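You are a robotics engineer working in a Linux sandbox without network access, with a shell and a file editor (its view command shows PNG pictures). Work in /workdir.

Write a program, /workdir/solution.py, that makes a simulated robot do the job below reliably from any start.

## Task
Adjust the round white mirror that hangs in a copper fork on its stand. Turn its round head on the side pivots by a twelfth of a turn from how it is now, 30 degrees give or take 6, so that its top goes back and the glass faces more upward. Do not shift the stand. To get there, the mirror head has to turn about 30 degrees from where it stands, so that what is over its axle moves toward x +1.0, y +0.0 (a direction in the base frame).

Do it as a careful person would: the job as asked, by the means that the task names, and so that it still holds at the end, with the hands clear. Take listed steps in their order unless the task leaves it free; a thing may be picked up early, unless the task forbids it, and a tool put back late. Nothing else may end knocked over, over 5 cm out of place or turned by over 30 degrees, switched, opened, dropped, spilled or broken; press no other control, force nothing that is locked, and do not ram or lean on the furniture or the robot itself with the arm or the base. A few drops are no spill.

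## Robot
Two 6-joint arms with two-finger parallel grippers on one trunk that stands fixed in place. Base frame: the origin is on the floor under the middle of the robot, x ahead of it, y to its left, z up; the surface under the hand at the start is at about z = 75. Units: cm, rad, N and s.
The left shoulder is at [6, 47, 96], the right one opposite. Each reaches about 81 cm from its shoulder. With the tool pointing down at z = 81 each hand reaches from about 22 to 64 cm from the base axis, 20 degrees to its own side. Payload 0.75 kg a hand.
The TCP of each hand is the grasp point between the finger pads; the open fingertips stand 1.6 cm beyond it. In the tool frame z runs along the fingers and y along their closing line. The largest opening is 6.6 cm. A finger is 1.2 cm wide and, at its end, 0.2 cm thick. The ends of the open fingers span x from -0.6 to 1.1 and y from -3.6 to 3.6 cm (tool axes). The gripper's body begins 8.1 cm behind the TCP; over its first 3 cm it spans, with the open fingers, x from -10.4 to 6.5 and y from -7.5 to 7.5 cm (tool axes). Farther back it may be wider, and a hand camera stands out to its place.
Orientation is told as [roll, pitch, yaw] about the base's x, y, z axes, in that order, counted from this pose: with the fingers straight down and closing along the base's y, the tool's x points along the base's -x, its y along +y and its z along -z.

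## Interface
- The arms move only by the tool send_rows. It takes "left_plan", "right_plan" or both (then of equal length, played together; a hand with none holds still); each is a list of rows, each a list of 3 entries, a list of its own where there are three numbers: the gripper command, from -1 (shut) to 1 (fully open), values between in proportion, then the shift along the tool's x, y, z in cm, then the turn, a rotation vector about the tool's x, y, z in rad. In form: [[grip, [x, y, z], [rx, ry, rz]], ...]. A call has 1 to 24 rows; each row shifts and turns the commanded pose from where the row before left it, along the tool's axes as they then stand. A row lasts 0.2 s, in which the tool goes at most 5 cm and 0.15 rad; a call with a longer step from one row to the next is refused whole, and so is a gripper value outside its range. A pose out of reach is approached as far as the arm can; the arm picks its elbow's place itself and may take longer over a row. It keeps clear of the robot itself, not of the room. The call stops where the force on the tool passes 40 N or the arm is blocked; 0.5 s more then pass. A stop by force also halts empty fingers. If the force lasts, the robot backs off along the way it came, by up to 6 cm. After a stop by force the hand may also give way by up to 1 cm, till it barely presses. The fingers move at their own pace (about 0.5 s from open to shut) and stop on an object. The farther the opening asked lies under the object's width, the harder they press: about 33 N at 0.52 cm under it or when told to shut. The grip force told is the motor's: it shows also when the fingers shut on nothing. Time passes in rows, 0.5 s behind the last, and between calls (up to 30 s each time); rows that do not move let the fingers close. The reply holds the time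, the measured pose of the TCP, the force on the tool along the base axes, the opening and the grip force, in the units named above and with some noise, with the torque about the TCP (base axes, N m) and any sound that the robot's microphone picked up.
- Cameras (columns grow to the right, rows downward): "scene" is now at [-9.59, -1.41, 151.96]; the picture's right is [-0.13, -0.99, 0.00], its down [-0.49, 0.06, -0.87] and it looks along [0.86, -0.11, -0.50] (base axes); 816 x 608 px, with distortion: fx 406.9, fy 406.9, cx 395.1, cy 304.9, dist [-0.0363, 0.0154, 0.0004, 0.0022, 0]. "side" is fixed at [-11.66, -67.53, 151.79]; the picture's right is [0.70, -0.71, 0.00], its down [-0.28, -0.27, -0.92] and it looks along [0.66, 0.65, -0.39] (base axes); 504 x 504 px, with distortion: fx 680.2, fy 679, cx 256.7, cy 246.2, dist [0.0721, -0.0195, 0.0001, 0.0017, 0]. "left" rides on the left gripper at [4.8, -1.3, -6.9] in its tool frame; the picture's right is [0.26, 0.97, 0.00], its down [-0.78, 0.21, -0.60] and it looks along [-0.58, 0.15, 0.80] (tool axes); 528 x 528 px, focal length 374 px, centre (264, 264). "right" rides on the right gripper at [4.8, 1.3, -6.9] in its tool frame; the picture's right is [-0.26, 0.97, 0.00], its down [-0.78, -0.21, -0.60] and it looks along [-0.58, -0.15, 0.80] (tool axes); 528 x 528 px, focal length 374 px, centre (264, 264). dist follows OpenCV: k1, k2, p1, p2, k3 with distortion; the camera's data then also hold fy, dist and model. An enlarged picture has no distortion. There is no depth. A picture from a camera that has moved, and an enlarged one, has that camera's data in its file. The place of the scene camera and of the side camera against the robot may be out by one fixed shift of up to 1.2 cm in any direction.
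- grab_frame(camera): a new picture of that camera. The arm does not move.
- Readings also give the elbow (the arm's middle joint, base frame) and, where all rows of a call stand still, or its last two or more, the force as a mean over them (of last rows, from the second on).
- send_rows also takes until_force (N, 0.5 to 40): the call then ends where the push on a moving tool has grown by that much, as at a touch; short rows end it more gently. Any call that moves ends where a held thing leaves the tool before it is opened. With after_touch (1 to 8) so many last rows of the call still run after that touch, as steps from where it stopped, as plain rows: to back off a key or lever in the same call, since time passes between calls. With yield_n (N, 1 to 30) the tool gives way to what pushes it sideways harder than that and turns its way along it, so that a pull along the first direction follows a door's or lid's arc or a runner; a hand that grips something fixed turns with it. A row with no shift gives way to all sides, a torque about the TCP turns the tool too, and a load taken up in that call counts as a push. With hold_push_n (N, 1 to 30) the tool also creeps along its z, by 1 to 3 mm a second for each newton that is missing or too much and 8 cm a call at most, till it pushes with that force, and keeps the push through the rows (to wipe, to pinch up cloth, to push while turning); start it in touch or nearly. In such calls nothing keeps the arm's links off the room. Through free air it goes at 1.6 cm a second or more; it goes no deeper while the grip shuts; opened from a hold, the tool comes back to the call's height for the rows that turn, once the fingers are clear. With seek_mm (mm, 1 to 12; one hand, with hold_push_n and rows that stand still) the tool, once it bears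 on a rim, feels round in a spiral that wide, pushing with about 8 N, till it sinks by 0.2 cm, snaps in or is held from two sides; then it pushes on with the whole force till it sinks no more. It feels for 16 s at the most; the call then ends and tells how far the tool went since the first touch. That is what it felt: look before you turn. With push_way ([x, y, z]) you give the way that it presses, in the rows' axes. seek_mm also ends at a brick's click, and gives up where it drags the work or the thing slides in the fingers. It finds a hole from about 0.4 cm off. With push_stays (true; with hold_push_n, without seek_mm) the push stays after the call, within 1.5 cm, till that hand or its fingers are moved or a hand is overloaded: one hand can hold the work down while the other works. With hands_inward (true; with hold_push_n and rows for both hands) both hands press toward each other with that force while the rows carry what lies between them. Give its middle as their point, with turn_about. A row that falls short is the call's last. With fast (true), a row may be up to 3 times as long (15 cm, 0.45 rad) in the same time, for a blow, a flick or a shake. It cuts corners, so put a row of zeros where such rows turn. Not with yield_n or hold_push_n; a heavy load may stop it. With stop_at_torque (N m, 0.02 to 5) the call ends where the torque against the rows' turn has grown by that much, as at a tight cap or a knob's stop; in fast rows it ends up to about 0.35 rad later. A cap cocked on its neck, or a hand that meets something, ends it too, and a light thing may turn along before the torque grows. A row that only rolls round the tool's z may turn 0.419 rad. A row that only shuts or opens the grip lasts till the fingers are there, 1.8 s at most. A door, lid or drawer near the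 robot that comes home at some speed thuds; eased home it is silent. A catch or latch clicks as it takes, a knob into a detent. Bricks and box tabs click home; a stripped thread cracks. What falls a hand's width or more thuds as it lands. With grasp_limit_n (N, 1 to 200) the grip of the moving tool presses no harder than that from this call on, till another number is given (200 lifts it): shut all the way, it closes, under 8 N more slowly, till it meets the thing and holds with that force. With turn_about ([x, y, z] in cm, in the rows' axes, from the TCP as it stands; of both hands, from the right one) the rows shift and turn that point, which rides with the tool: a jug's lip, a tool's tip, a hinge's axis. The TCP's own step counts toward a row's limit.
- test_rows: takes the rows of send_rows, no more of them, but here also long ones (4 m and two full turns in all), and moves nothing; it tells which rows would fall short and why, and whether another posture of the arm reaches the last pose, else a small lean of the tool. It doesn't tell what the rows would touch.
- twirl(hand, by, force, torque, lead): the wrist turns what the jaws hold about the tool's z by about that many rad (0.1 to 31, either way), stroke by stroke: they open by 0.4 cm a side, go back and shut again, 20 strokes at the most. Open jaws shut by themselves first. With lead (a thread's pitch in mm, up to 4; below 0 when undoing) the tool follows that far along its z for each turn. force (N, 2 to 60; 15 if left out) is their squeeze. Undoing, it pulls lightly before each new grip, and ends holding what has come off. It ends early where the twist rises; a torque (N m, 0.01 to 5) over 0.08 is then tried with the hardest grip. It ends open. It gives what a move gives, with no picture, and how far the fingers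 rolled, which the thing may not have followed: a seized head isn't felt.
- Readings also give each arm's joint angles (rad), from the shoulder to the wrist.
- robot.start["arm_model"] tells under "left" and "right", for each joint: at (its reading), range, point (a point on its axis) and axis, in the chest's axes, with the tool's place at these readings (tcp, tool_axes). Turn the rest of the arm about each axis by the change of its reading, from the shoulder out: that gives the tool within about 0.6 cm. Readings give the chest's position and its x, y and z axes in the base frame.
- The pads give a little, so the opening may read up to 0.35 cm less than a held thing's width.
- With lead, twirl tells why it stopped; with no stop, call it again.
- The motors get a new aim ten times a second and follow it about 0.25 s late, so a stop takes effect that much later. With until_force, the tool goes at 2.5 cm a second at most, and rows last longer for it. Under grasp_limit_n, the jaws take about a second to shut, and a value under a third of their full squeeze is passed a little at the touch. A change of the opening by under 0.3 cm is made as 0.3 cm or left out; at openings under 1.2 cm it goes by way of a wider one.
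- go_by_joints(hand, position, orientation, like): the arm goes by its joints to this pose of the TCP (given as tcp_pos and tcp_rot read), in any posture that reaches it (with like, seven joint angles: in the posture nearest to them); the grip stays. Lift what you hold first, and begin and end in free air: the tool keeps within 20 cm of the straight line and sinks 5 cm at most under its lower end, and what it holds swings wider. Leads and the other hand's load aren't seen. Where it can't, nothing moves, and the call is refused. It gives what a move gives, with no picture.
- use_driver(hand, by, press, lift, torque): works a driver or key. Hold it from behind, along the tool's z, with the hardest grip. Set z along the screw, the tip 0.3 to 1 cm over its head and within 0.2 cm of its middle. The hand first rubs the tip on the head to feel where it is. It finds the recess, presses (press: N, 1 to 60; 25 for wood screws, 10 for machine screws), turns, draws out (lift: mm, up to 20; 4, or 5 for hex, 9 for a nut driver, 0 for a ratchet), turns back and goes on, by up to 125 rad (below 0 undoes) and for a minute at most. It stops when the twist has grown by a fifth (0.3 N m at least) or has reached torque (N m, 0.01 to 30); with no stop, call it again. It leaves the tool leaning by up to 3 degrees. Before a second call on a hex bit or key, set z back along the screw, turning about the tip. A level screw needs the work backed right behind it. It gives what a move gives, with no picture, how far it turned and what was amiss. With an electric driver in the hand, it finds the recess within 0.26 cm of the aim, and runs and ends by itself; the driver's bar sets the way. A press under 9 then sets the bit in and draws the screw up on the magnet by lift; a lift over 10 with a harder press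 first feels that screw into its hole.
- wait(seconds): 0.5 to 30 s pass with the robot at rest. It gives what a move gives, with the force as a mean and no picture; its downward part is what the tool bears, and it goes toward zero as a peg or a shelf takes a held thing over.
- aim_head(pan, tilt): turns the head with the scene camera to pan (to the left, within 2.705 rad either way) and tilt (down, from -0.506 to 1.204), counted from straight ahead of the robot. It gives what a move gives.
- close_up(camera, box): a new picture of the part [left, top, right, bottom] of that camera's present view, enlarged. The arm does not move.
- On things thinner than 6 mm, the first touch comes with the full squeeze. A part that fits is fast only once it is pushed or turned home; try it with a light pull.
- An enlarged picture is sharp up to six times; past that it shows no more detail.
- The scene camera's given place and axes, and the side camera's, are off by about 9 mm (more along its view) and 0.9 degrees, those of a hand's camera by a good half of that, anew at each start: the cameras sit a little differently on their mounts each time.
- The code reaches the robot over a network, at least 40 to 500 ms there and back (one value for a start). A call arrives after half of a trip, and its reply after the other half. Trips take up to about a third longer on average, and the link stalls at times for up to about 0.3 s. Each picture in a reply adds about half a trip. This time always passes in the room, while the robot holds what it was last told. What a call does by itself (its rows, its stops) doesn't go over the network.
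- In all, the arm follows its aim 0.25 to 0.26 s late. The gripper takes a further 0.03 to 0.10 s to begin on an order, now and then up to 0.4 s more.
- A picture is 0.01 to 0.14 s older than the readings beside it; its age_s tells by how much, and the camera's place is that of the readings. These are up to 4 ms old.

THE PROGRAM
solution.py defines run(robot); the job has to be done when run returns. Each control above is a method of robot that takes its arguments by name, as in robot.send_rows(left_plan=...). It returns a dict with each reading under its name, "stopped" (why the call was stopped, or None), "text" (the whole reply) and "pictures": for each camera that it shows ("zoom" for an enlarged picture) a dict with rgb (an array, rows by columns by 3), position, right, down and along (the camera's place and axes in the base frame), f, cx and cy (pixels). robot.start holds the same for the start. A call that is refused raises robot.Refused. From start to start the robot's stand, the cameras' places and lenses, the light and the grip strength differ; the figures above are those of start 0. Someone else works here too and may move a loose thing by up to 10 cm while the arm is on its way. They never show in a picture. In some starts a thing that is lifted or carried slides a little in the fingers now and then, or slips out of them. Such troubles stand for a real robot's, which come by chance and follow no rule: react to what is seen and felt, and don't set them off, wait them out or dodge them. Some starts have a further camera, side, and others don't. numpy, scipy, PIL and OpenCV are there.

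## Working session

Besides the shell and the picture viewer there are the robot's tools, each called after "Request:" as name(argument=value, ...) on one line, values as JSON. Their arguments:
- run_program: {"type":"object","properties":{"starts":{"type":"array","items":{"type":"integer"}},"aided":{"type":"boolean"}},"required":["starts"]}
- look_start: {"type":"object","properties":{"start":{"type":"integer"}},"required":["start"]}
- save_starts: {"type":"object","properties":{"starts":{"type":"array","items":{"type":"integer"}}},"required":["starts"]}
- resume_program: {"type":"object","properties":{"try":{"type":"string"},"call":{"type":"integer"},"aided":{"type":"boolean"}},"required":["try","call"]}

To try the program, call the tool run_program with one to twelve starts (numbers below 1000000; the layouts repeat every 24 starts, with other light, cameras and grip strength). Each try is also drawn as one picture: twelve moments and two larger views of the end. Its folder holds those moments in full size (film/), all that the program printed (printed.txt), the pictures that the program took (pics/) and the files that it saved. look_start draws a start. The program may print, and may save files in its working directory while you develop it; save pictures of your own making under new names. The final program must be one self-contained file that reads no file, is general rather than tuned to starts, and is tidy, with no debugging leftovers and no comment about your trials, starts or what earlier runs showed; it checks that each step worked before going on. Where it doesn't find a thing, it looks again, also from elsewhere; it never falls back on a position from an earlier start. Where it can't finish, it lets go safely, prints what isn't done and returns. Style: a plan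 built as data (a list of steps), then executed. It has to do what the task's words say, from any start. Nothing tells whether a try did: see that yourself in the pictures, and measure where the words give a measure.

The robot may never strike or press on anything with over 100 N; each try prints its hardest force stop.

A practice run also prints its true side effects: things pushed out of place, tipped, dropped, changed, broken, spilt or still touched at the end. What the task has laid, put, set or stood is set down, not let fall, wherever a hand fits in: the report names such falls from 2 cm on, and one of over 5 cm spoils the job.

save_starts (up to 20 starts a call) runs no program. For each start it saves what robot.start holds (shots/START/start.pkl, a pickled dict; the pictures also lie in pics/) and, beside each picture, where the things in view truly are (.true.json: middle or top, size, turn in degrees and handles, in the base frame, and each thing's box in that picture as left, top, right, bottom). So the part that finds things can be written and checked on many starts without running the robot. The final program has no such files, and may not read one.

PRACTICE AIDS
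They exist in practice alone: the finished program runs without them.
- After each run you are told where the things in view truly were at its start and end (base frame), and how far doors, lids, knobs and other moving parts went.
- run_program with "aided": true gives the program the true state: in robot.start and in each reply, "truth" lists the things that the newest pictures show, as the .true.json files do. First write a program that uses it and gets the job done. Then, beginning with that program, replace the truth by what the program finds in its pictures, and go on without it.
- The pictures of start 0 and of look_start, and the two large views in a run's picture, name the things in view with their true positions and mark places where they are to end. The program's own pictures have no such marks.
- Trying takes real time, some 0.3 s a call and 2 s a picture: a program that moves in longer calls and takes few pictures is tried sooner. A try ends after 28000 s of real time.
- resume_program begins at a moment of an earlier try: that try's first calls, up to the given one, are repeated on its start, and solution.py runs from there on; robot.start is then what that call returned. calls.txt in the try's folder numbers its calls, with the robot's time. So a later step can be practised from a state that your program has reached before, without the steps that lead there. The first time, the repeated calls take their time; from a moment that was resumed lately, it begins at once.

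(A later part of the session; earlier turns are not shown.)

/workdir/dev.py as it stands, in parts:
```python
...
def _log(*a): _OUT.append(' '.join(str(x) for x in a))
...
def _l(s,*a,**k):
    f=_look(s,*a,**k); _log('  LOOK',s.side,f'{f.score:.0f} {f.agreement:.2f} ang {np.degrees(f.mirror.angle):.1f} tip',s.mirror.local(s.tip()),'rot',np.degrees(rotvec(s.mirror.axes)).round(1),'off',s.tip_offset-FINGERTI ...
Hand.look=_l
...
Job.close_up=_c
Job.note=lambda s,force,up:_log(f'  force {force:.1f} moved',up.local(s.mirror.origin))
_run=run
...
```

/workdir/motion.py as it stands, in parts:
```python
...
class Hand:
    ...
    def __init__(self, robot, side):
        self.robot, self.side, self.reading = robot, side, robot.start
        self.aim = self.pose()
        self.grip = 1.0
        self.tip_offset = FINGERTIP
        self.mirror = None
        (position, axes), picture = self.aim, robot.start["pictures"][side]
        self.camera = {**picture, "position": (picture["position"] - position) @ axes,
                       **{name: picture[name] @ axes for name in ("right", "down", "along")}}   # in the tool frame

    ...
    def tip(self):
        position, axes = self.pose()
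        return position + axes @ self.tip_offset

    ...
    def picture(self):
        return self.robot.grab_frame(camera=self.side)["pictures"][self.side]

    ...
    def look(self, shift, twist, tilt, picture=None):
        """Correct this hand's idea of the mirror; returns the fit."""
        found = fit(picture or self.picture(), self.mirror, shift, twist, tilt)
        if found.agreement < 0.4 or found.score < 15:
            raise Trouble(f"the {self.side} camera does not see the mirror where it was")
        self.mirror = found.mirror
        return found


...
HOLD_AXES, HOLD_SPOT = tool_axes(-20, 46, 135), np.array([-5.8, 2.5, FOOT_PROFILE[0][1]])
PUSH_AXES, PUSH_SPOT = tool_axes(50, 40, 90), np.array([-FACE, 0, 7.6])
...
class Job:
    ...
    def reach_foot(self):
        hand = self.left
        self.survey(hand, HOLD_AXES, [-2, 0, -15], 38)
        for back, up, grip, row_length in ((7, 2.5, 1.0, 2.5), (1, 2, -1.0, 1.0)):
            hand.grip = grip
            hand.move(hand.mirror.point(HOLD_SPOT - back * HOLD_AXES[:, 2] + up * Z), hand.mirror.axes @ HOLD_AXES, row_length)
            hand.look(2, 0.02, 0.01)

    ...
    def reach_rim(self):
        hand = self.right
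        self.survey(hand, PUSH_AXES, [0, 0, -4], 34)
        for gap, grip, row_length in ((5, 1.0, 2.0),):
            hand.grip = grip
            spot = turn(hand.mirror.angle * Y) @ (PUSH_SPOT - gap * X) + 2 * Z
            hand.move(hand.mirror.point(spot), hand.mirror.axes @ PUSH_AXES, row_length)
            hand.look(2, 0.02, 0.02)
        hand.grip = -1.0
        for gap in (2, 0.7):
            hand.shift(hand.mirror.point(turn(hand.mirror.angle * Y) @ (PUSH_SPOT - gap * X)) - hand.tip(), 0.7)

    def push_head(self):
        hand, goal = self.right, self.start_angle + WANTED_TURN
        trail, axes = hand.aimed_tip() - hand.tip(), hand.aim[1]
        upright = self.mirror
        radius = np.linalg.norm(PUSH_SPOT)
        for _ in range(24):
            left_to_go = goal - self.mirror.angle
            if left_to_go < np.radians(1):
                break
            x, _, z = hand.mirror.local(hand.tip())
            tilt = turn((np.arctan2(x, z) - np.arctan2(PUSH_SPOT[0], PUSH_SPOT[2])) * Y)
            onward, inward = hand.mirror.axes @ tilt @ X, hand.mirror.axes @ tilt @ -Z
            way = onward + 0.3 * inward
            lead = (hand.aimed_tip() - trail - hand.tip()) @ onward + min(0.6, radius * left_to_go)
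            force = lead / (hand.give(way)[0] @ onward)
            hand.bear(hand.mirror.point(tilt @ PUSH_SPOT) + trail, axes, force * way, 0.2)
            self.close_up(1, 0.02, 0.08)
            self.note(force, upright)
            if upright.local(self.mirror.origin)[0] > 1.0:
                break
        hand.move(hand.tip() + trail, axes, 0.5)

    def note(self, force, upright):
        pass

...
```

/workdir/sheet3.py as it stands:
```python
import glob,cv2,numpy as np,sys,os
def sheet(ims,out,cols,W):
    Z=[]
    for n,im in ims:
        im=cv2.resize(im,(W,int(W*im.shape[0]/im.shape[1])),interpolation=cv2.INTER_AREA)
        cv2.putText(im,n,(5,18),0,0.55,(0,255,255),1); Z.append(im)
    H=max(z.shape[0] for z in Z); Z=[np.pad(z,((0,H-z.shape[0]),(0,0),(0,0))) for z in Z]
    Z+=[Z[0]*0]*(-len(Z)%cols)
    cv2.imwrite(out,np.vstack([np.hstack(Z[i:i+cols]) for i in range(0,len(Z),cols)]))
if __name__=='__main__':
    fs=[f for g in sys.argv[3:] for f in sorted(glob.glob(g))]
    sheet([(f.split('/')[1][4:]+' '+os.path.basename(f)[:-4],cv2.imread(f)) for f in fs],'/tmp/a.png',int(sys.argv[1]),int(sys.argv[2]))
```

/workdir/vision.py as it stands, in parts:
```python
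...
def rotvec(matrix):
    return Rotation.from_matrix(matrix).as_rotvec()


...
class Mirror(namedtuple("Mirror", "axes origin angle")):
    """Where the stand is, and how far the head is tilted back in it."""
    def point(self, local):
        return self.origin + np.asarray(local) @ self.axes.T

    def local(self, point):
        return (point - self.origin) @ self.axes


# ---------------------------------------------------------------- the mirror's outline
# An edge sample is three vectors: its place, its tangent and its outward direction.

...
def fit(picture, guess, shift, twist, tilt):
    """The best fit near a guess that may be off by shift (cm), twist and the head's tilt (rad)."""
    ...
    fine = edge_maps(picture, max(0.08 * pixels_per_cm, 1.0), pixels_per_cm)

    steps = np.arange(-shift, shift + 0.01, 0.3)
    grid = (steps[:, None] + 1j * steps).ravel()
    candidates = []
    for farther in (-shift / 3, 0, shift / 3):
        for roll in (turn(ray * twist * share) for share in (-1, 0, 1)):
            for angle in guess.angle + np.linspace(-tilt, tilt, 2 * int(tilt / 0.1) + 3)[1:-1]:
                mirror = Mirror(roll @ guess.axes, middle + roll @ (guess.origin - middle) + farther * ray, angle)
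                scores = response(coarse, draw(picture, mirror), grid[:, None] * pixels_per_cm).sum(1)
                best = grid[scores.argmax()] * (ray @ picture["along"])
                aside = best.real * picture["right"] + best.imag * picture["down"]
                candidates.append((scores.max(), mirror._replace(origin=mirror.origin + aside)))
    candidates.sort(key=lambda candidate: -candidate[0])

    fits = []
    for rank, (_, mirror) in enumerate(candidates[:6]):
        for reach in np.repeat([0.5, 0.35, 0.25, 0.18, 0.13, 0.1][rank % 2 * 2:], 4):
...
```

View /workdir/runs/012_start8/film.png

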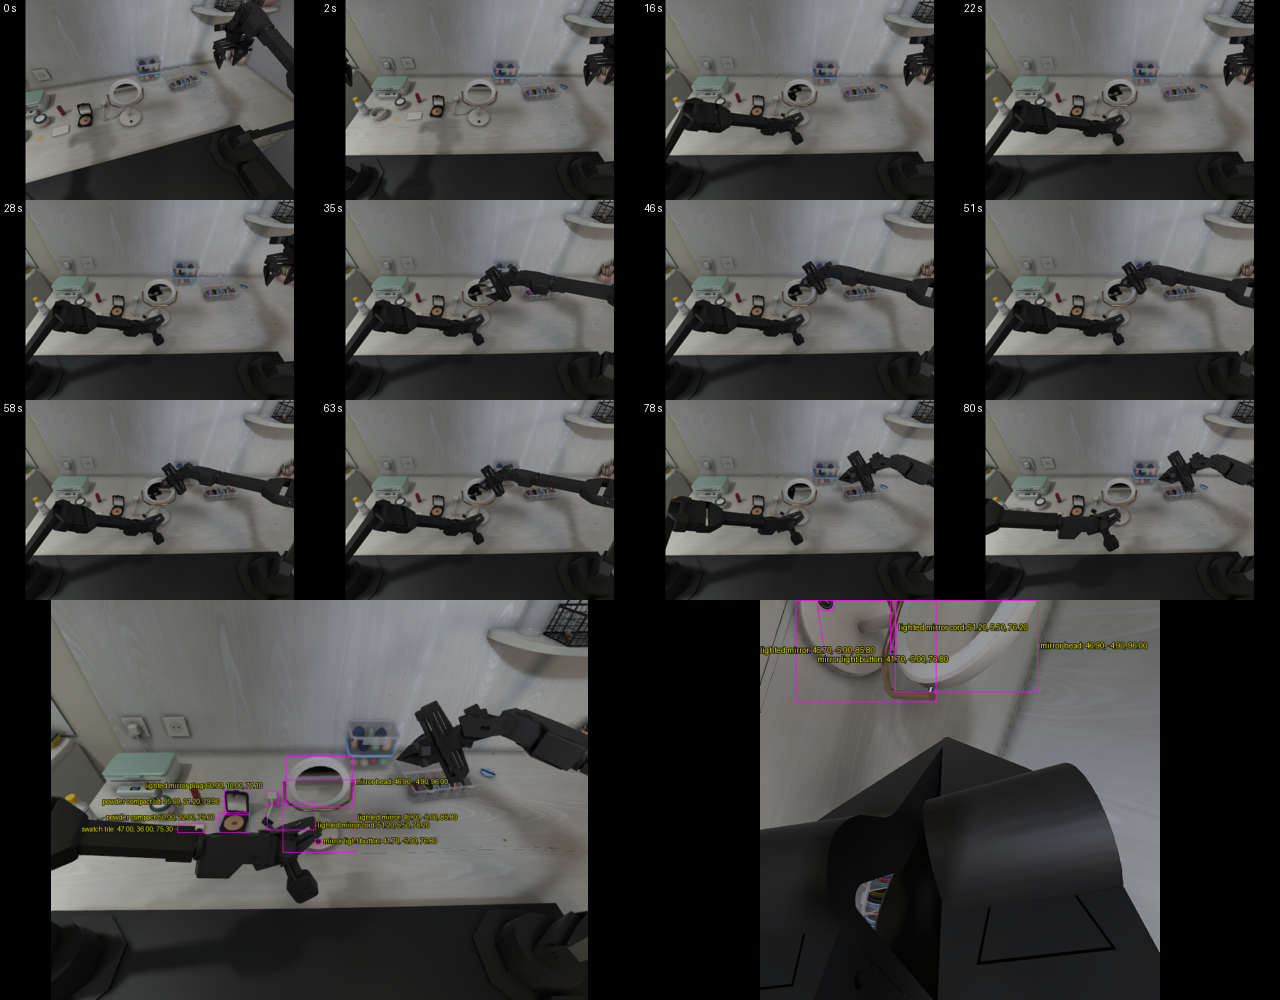

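```bash
cd /workdir && python3 sheet3.py 2 528 runs/012_start2/pics/006_left.png runs/012_start2/pics/008_left.png; for s in 0 3 4 5 6 7; do echo start $s; grep force runs/012_start$s/log.txt | awk '{printf "%s ", $2}'; echo; grep "r bear" runs/012_start$s/log.txt | tail -1 | cut -c1-200; done
```

```text
start 0
4.3 4.5 6.8 10.6 14.4 16.6 17.3 16.9 17.6 17.5 16.9 16.8 16.8 
r bear 65.9 tip [2.07 0.   5.28] lead [ 1.78 -1.64 -0.6 ] [-0. -0. -2.] F [-27.  -9.   2.] Fl [-0. -0. 31.] TRUE 29.1 [51.3, -5.1, 96.0] yaw 1.0 tilt 0 
start 3
4.5 4.5 8.5 12.3 15.2 16.0 15.5 15.1 14.8 14.2 13.0 11.2 
r bear 61.9 tip [2.18 0.   5.65] lead [ 1.33 -0.95 -0.34] [ 0. -0. -1.] F [-26. -14.  -2.] Fl [-0.  1. 28.] TRUE 30.5 [51.3, -5.1, 96.0] yaw 1.0 tilt 0 
start 4
5.3 6.3 11.1 15.3 17.4 17.6 17.1 17.9 17.4 16.1 11.5 
r bear 55.4 tip [ 2.43 -0.22  5.81] lead [ 1.14 -0.55 -0.19] [ 0. -0. -1.] F [-22. -10.  -0.] Fl [-0. -0. 30.] TRUE 30.0 [46.3, -10.1, 96.0] yaw 1.0 tilt 0 
start 5
4.9 5.8 10.2 10.9 10.6 10.5 10.1 10.1 9.2 5.6 
r bear 49.1 tip [ 2.71 -0.27  6.1 ] lead [ 0.67 -0.12  0.48] [ 1. -0. -0.] F [-19. -13.  -3.] Fl [-2.  1. 30.] TRUE 31.4 [46.3, -5.2, 96.0] yaw 1.0 tilt 0 
start 6
4.7 5.7 10.3 14.5 17.1 17.7 16.8 16.5 15.5 15.9 14.9 12.5 
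r bear 64.2 tip [2.45 0.05 5.5 ] lead [ 1.43 -1.16 -0.39] [-0. -0. -1.] F [-26. -13.  -2.] Fl [-1.  1. 29.] TRUE 30.1 [51.5, -5.1, 96.0] yaw 1.0 tilt 0 
start 7
5.3 5.4 9.5 14.3 17.7 19.0 18.7 18.3 17.5 18.3 18.3 16.9 
r bear 53.0 tip [ 2.18 -0.08  5.58] lead [ 1.47 -1.09 -0.6 ] [-0.  0. -1.] F [-26.  -9.   2.] Fl [ 0.  2. 29.] TRUE 29.5 [46.3, -10.0, 96.0] yaw 0.0 tilt 0 
```

View /tmp/a.png

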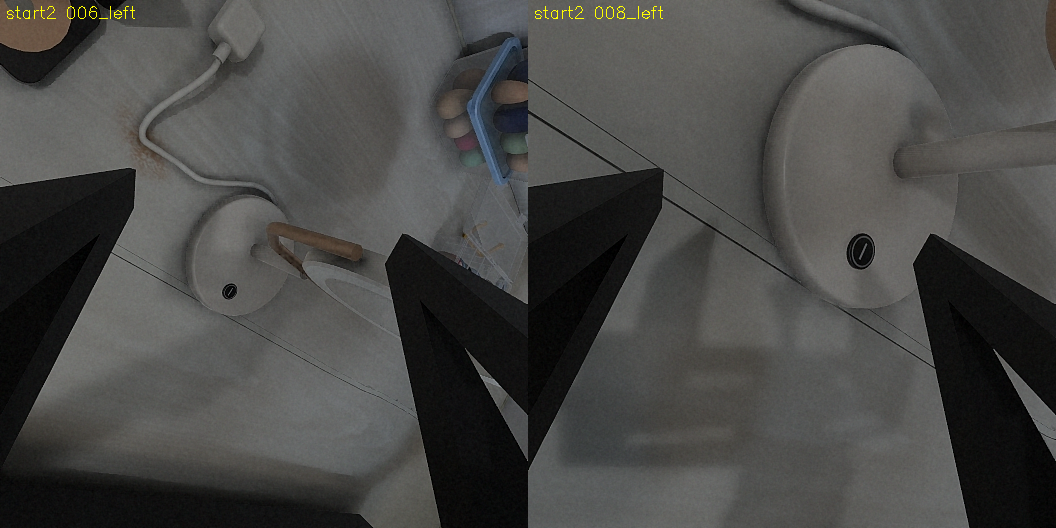

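```bash
cd /workdir && python3 - <<'E'
import re
v=open('vision.py').read()
v=v.replace('''        return (point - self.origin) @ self.axes
''','''        return (point - self.origin) @ self.axes

    def turned(self, rotation, centre):
        return Mirror(rotation @ self.axes, centre + rotation @ (self.origin - centre), self.angle)
''')
v=v.replace('''                mirror = Mirror(roll @ guess.axes, middle + roll @ (guess.origin - middle) + farther * ray, angle)
''','''                mirror = Mirror(roll @ guess.axes, middle + roll @ (guess.origin - middle) + farther * ray, angle)
''')
open('vision.py','w').write(v)
m=open('motion.py').read()
m=m.replace('''        self.mirror = None
        (position, axes), picture''','''        self.mirror, self.skew = None, np.eye(3)
        (position, axes), picture''')
m=m.replace('''        found = fit(picture or self.picture(), self.mirror, shift, twist, tilt)
''','''        found = fit(picture or self.picture(), self.mirror.turned(self.skew, self.tip()), shift, twist, tilt)
''')
m=m.replace('''        self.mirror = found.mirror
        return found
''','''        self.skew = found.mirror.axes @ self.mirror.axes.T
        self.mirror = found.mirror.turned(self.skew.T, self.tip())
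        return found
''')
m=m.replace('''hand.mirror.axes @ HOLD_AXES, row_length)
            hand.look(2, 0.02, 0.01)''','''hand.skew @ hand.mirror.axes @ HOLD_AXES, row_length)
            hand.look(3 if back > 2 else 1.5, 0.02, 0.01)''')
m=m.replace('''hand.mirror.axes @ PUSH_AXES, row_length)
            hand.look(2, 0.02, 0.02)''','''hand.skew @ hand.mirror.axes @ PUSH_AXES, row_length)
            hand.look(3, 0.02, 0.02)''')
m=m.replace('''        radius = np.linalg.norm(PUSH_SPOT)
''','''        radius, lift = np.linalg.norm(PUSH_SPOT), 0.0
''')
m=m.replace('''            way = onward + 0.3 * inward
''','''            way = onward
            lift = np.clip(lift + 0.6 * (radius - np.hypot(x, z)), -0.5, 2.0)
''')
m=m.replace('''hand.mirror.point(tilt @ PUSH_SPOT) + trail, axes''','''hand.mirror.point(tilt @ PUSH_SPOT) + trail - lift * inward, axes''')
m=m.replace("self.note(force, upright)","self.note(force, upright, lift)").replace("def note(self, force, upright):","def note(self, force, upright, lift):")
m=m.replace("[0] > 1.0:","[0] > 0.5:")
open('motion.py','w').write(m)
d=open('dev.py').read()
d=d.replace("Job.note=lambda s,force,up:_log(f'  force {force:.1f} moved',up.local(s.mirror.origin))","Job.note=lambda s,force,up,lift:_log(f'  force {force:.1f} r {np.hypot(*s.right.mirror.local(s.right.tip())[::2]):.2f} lift {lift:.2f} ang {np.degrees(s.mirror.angle):.1f} moved',up.local(s.mirror.origin))")
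d=d.replace("'rot',np.degrees(rotvec(s.mirror.axes)).round(1),'off'","'skew',np.degrees(rotvec(s.skew)).round(1),'off'")
open('dev.py','w').write(d)
E
cat vision.py motion.py dev.py > solution.py; python3 -c "import solution"
```

```text
(no output)
```

Request:
run_program(starts=[2,8,1], aided=true)

```text
start 2: the program ran to its end; ended at 88 s after 55 calls; force stops 0; side effects: none; picture: runs/013_start2/film.png
truly, at the start (base frame, cm): mirror head middle [46.2, -5.0, 96.0], turned to 0.0 degrees (shut 0.0, open 50.0); lid middle [50.0, 68.5, 87.7], turned -78.0 degrees; lid middle [55.5, 46.5, 79.8], turned -70.0 degrees; rinsing dish middle [47.5, 58.0, 77.3], turned -90.0 degrees
truly, at the end (base frame, cm): mirror head middle [46.4, -5.1, 96.0], turned to 30.6 degrees (shut 0.0, open 50.0); mirror light button middle [41.2, -5.2, 76.8], slid to -0.0 (shut 0.0, open 0.2); lighted mirror middle [45.2, -5.1, 85.8], turned -89.0 degrees; lighted mirror cord middle [51.0, 5.5, 76.2]; powder compact middle [50.0, 22.0, 75.6], turned -98.0 degrees; lighted mirror plug middle [60.0, 10.0, 77.1], turned -90.0 degrees; powder compact lid middle [55.6, 21.2, 79.9], turned to 110.0 degrees (shut 0.0, open 125.0); swatch tile middle [47.0, 36.0, 75.3], turned -86.0 degrees
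truly, parts that move: mirror head turns from 0 (shut) to 50 (open) degrees: 0 at the start, 0 to 30.6 on the way, 30.6 at the end; powder compact lid turns from 0 (shut) to 125 (open) degrees: 110 at the start, 110 to 110 on the way, 110 at the end; mirror light button slides from 0 (shut) to 2 (open) mm: -0 at the start, -0 to -0 on the way, -0 at the end; locking flap turns from 0 (shut) to 100 (open) degrees: -0 at the start, -0 to -0 on the way, -0 at the end

start 8: the program ran to its end; ended at 86 s after 55 calls; force stops 0; side effects: none; picture: runs/013_start8/film.png
truly, at the start (base frame, cm): mirror head middle [46.2, -5.0, 96.0], turned to 0.0 degrees (shut 0.0, open 50.0); lid middle [50.0, 68.5, 87.7], turned -78.0 degrees; lid middle [55.5, 46.5, 79.8], turned -70.0 degrees; rinsing dish middle [47.5, 58.0, 77.3], turned -90.0 degrees
truly, at the end (base frame, cm): mirror head middle [46.4, -5.1, 96.0], turned to 31.5 degrees (shut 0.0, open 50.0); mirror light button middle [41.2, -5.2, 76.8], slid to -0.0 (shut 0.0, open 0.2); lighted mirror middle [45.2, -5.1, 85.8], turned -89.0 degrees; lighted mirror cord middle [51.0, 5.5, 76.2]; powder compact middle [50.0, 22.0, 75.6], turned -98.0 degrees; lighted mirror plug middle [60.0, 10.0, 77.1], turned -90.0 degrees; powder compact lid middle [55.6, 21.2, 79.9], turned to 110.0 degrees (shut 0.0, open 125.0); swatch tile middle [47.0, 36.0, 75.3], turned -86.0 degrees; locking flap middle [76.3, -26.8, 89.3], turned to -0.0 degrees (shut 0.0, open 100.0)
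truly, parts that move: mirror head turns from 0 (shut) to 50 (open) degrees: 0 at the start, 0 to 31.5 on the way, 31.5 at the end; powder compact lid turns from 0 (shut) to 125 (open) degrees: 110 at the start, 110 to 110 on the way, 110 at the end; mirror light button slides from 0 (shut) to 2 (open) mm: -0 at the start, -0 to -0 on the way, -0 at the end; locking flap turns from 0 (shut) to 100 (open) degrees: -0 at the start, -0 to -0 on the way, -0 at the end

start 1: the program ran to its end; ended at 80 s after 56 calls; force stops 0; side effects: none; picture: runs/013_start1/film.png
truly, at the start (base frame, cm): mirror head middle [46.2, -10.0, 96.0], turned to 0.0 degrees (shut 0.0, open 50.0); lid middle [50.0, 63.5, 87.7], turned -78.0 degrees; rinsing dish middle [47.5, 53.0, 77.3], turned -90.0 degrees; micellar water bottle middle [50.0, 63.5, 81.6], turned -78.0 degrees; lid middle [55.5, 41.5, 79.8], turned -70.0 degrees
truly, at the end (base frame, cm): mirror head middle [46.3, -10.1, 96.0], turned to 31.2 degrees (shut 0.0, open 50.0); mirror light button middle [41.1, -10.1, 76.8], slid to -0.0 (shut 0.0, open 0.2); lighted mirror middle [45.1, -10.1, 85.8], turned -89.0 degrees; lighted mirror cord middle [51.0, 0.5, 76.2]; powder compact middle [50.0, 17.0, 75.6], turned -98.0 degrees; powder compact lid middle [55.6, 16.2, 79.9], turned to 110.0 degrees (shut 0.0, open 125.0); lighted mirror plug middle [60.0, 5.0, 77.1], turned -90.0 degrees; swatch tile middle [47.0, 31.0, 75.3], turned -86.0 degrees
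truly, parts that move: mirror head turns from 0 (shut) to 50 (open) degrees: 0 at the start, 0 to 31.2 on the way, 31.2 at the end; powder compact lid turns from 0 (shut) to 125 (open) degrees: 110 at the start, 110 to 110 on the way, 110 at the end; mirror light button slides from 0 (shut) to 2 (open) mm: -0 at the start, -0 to -0 on the way, -0 at the end; locking flap turns from 0 (shut) to 100 (open) degrees: -0 at the start, -0 to -0 on the way, -0 at the end
```

```bash
cd /workdir; for s in 8 2 1; do echo start $s; grep -E "LOOK|force" runs/013_start$s/log.txt | cut -c1-150; done; grep "r bear" runs/013_start8/log.txt | cut -c1-200
```

```text
start 8
  LOOK left 130 0.57 ang -0.6 tip [-4.18 18.81  7.13] skew [ 2.2 -2.7 -1. ] off [0.03 0.73 0.04]
  LOOK left 67 0.61 ang -0.6 tip [ -9.96   5.39 -13.07] skew [ 1.2 -3.4 -1.4] off [0.03 0.73 0.04]
  LOOK left 33 0.62 ang -0.6 tip [ -6.27   3.02 -17.11] skew [ 1.2 -3.3 -1.4] off [0.03 0.73 0.04]
  LOOK left 22 0.60 ang -0.6 tip [ -5.75   2.46 -19.53] skew [ 1.1 -3.3 -1.4] off [0.03 0.73 0.04]
  LOOK right 242 0.70 ang -1.1 tip [-17.95   1.34  11.6 ] skew [-0.1  4.1 -2.5] off [ 0.05 -0.31  0.87]
  LOOK right 175 0.65 ang -0.6 tip [-5.96 -0.58  8.64] skew [ 0.9  4.  -2.2] off [ 0.05 -0.31  0.87]
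  force 4.0 r 8.07 lift -0.14 ang -0.6 moved [0.   0.01 0.02]
  force 4.3 r 7.41 lift -0.39 ang -0.6 moved [0.01 0.02 0.01]
  force 8.7 r 7.65 lift -0.24 ang -0.5 moved [ 0.05 -0.    0.  ]
  force 12.4 r 7.75 lift -0.23 ang 0.8 moved [ 0.06 -0.01 -0.  ]
  force 15.4 r 7.81 lift -0.28 ang 4.5 moved [ 0.06 -0.02 -0.  ]
  force 16.6 r 7.72 lift -0.36 ang 9.4 moved [ 0.08 -0.01 -0.03]
  force 17.7 r 7.52 lift -0.39 ang 13.7 moved [ 0.13 -0.02 -0.05]
  force 17.7 r 7.64 lift -0.30 ang 19.2 moved [ 0.11 -0.03 -0.02]
  force 16.2 r 7.31 lift -0.29 ang 24.1 moved [ 0.11 -0.03 -0.03]
  force 16.0 r 7.31 lift -0.07 ang 27.8 moved [ 0.12 -0.04 -0.05]
  force 13.3 r 7.32 lift 0.14 ang 31.0 moved [ 0.13 -0.03 -0.04]
start 2
  LOOK left 126 0.56 ang -0.8 tip [-3.66 19.1   5.53] skew [ 4.2 -5.8 -4.2] off [-0.01  0.08 -0.38]
  LOOK left 92 0.66 ang -0.8 tip [ -8.94   5.67 -12.56] skew [ 3.  -4.7 -4.5] off [-0.01  0.08 -0.38]
  LOOK left 29 0.55 ang -0.8 tip [ -6.24   3.08 -17.31] skew [ 2.9 -4.5 -4.5] off [-0.01  0.08 -0.38]
  LOOK left 26 0.58 ang -0.8 tip [ -5.57   2.3  -19.59] skew [ 2.8 -4.4 -4.5] off [-0.01  0.08 -0.38]
  LOOK right 274 0.74 ang -1.1 tip [-18.14   0.11  10.82] skew [-2.9 -1.6  2.4] off [ 0.45 -0.26 -0.01]
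  LOOK right 166 0.65 ang -0.6 tip [-5.88 -0.56  9.15] skew [-3.  -1.3  2.8] off [ 0.45 -0.26 -0.01]
  force 4.2 r 7.92 lift -0.06 ang -0.8 moved [ 0.04  0.01 -0.01]
  force 4.0 r 7.52 lift -0.22 ang -0.7 moved [ 0.04 -0.   -0.02]
  force 8.6 r 7.61 lift -0.13 ang -0.6 moved [ 0.05 -0.01 -0.02]
  force 12.6 r 7.78 lift -0.10 ang 0.4 moved [ 0.08 -0.02 -0.01]
  force 16.0 r 8.02 lift -0.17 ang 4.1 moved [ 0.05 -0.03  0.01]
  force 17.1 r 7.66 lift -0.38 ang 9.4 moved [ 0.09 -0.02 -0.04]
  force 17.5 r 7.52 lift -0.37 ang 13.5 moved [ 0.12 -0.04 -0.05]
  force 17.8 r 7.43 lift -0.29 ang 17.8 moved [ 0.09 -0.04 -0.03]
  force 17.4 r 7.44 lift -0.15 ang 21.8 moved [ 0.08 -0.04 -0.02]
  force 17.2 r 7.36 lift -0.01 ang 25.6 moved [ 0.07 -0.04 -0.01]
  force 16.1 r 7.35 lift 0.17 ang 29.3 moved [ 0.06 -0.04  0.  ]
start 1
  LOOK left 161 0.57 ang 0.3 tip [-5.44 17.09  7.13] skew [-2.9  6.   4.4] off [-0.22 -0.01  0.21]
  LOOK left 65 0.62 ang 0.3 tip [-11.09   3.59 -12.78] skew [-2.2  5.6  4.7] off [-0.22 -0.01  0.21]
  LOOK left 31 0.57 ang 0.3 tip [ -6.39   2.97 -17.19] skew [-2.2  5.5  4.7] off [-0.22 -0.01  0.21]
  LOOK left 27 0.57 ang 0.3 tip [ -5.6    2.51 -19.62] skew [-2.2  5.3  4.7] off [-0.22 -0.01  0.21]
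  LOOK right 242 0.69 ang -1.3 tip [-17.31   0.39  10.24] skew [2.  0.1 0.4] off [-0.65 -0.27  0.18]
  LOOK right 183 0.65 ang -0.9 tip [-7.02  0.1   8.76] skew [ 2.3 -1.2 -1.4] off [-0.65 -0.27  0.18]
  force 4.4 r 7.76 lift -0.10 ang -0.8 moved [-0.   -0.    0.03]
  force 5.6 r 7.66 lift -0.15 ang -0.8 moved [-0.02  0.01  0.03]
  force 7.4 r 7.67 lift -0.14 ang -0.7 moved [ 0.02 -0.    0.01]
  force 11.7 r 7.79 lift -0.15 ang 1.0 moved [0.03 0.   0.  ]
  force 15.0 r 7.74 lift -0.23 ang 4.8 moved [ 0.02 -0.01  0.02]
  force 16.3 r 7.76 lift -0.27 ang 10.7 moved [ 0.01 -0.02  0.05]
  force 16.0 r 7.53 lift -0.33 ang 15.0 moved [ 0.04 -0.02 -0.  ]
  force 16.2 r 7.48 lift -0.25 ang 18.8 moved [ 0.02 -0.02  0.03]
  force 16.7 r 7.39 lift -0.13 ang 23.1 moved [-0.02 -0.02  0.04]
  force 16.8 r 7.40 lift 0.03 ang 28.0 moved [-0.02 -0.02  0.03]
  force 11.3 r 7.42 lift 0.19 ang 30.5 moved [ 0.02 -0.02  0.01]
r bear 41.5 tip [-0.94 -0.1   8.02] lead [ 0.23 -0.03  0.07] [ 0. -0. -0.] F [0. 3. 6.] Fl [-3.  4. 31.] TRUE 0.0 [46.3, -5.1, 96.0] yaw 0.0 tilt 0 
r bear 44.0 tip [-0.94  0.12  7.35] lead [ 0.88 -0.31  0.5 ] [ 1. -1. -1.] F [-17. -11.  -4.] Fl [-3.  4. 30.] TRUE 0.0 [46.3, -5.1, 96.0] yaw 0.0 tilt 0 
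r bear 46.6 tip [-0.89  0.28  7.6 ] lead [ 1.39 -0.78  0.64] [ 1. -1. -1.] F [-12.  -3.   2.] Fl [-2.  4. 30.] TRUE 0.1 [46.3, -5.1, 96.0] yaw 0.0 tilt 0 
r bear 49.3 tip [-0.67  0.24  7.72] lead [ 1.76 -1.02  0.67] [ 1. -1. -2.] F [-20.  -7.  -1.] Fl [-1.  3. 28.] TRUE 1.4 [46.3, -5.1, 96.0] yaw 0.0 tilt 0 
r bear 51.8 tip [-0.13  0.01  7.8 ] lead [ 1.83 -1.02  0.56] [ 1. -1. -2.] F [-24.  -9.  -3.] Fl [-1.  2. 29.] TRUE 5.1 [46.3, -5.1, 96.0] yaw 1.0 tilt 0 
r bear 54.3 tip [0.37 0.01 7.71] lead [ 1.91 -1.17  0.29] [ 0. -1. -2.] F [-24. -10.  -4.] Fl [-0.  2. 28.] TRUE 8.9 [46.4, -5.1, 96.0] yaw 1.0 tilt 0 
r bear 56.8 tip [ 0.98 -0.03  7.45] lead [ 1.85 -1.27  0.18] [ 0. -1. -2.] F [-24. -10.  -2.] Fl [-0.  1. 28.] TRUE 13.7 [46.4, -5.1, 96.0] yaw 1.0 tilt 0 
r bear 59.3 tip [ 1.76 -0.23  7.43] lead [ 1.57 -1.14 -0.21] [-0. -0. -2.] F [-24.  -9.  -2.] Fl [-1.  2. 28.] TRUE 19.3 [46.4, -5.1, 96.0] yaw 1.0 tilt 0 
r bear 61.8 tip [ 2.18 -0.09  6.97] lead [ 1.55 -1.22 -0.33] [-0. -0. -2.] F [-24.  -9.  -1.] Fl [-0.  1. 28.] TRUE 24.0 [46.4, -5.1, 96.0] yaw 1.0 tilt 0 
r bear 64.1 tip [ 2.64 -0.07  6.82] lead [ 1.58 -1.26 -0.44] [-0. -0. -2.] F [-24. -10.   0.] Fl [-0.  1. 28.] TRUE 28.0 [46.4, -5.1, 96.0] yaw 1.0 tilt 0 
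r bear 66.2 tip [ 2.98 -0.05  6.68] lead [ 1.44 -1.06 -0.34] [-0. -0. -1.] F [-25. -11.  -0.] Fl [ 1.  0. 28.] TRUE 31.1 [46.4, -5.1, 96.0] yaw 1.0 tilt 0 
```

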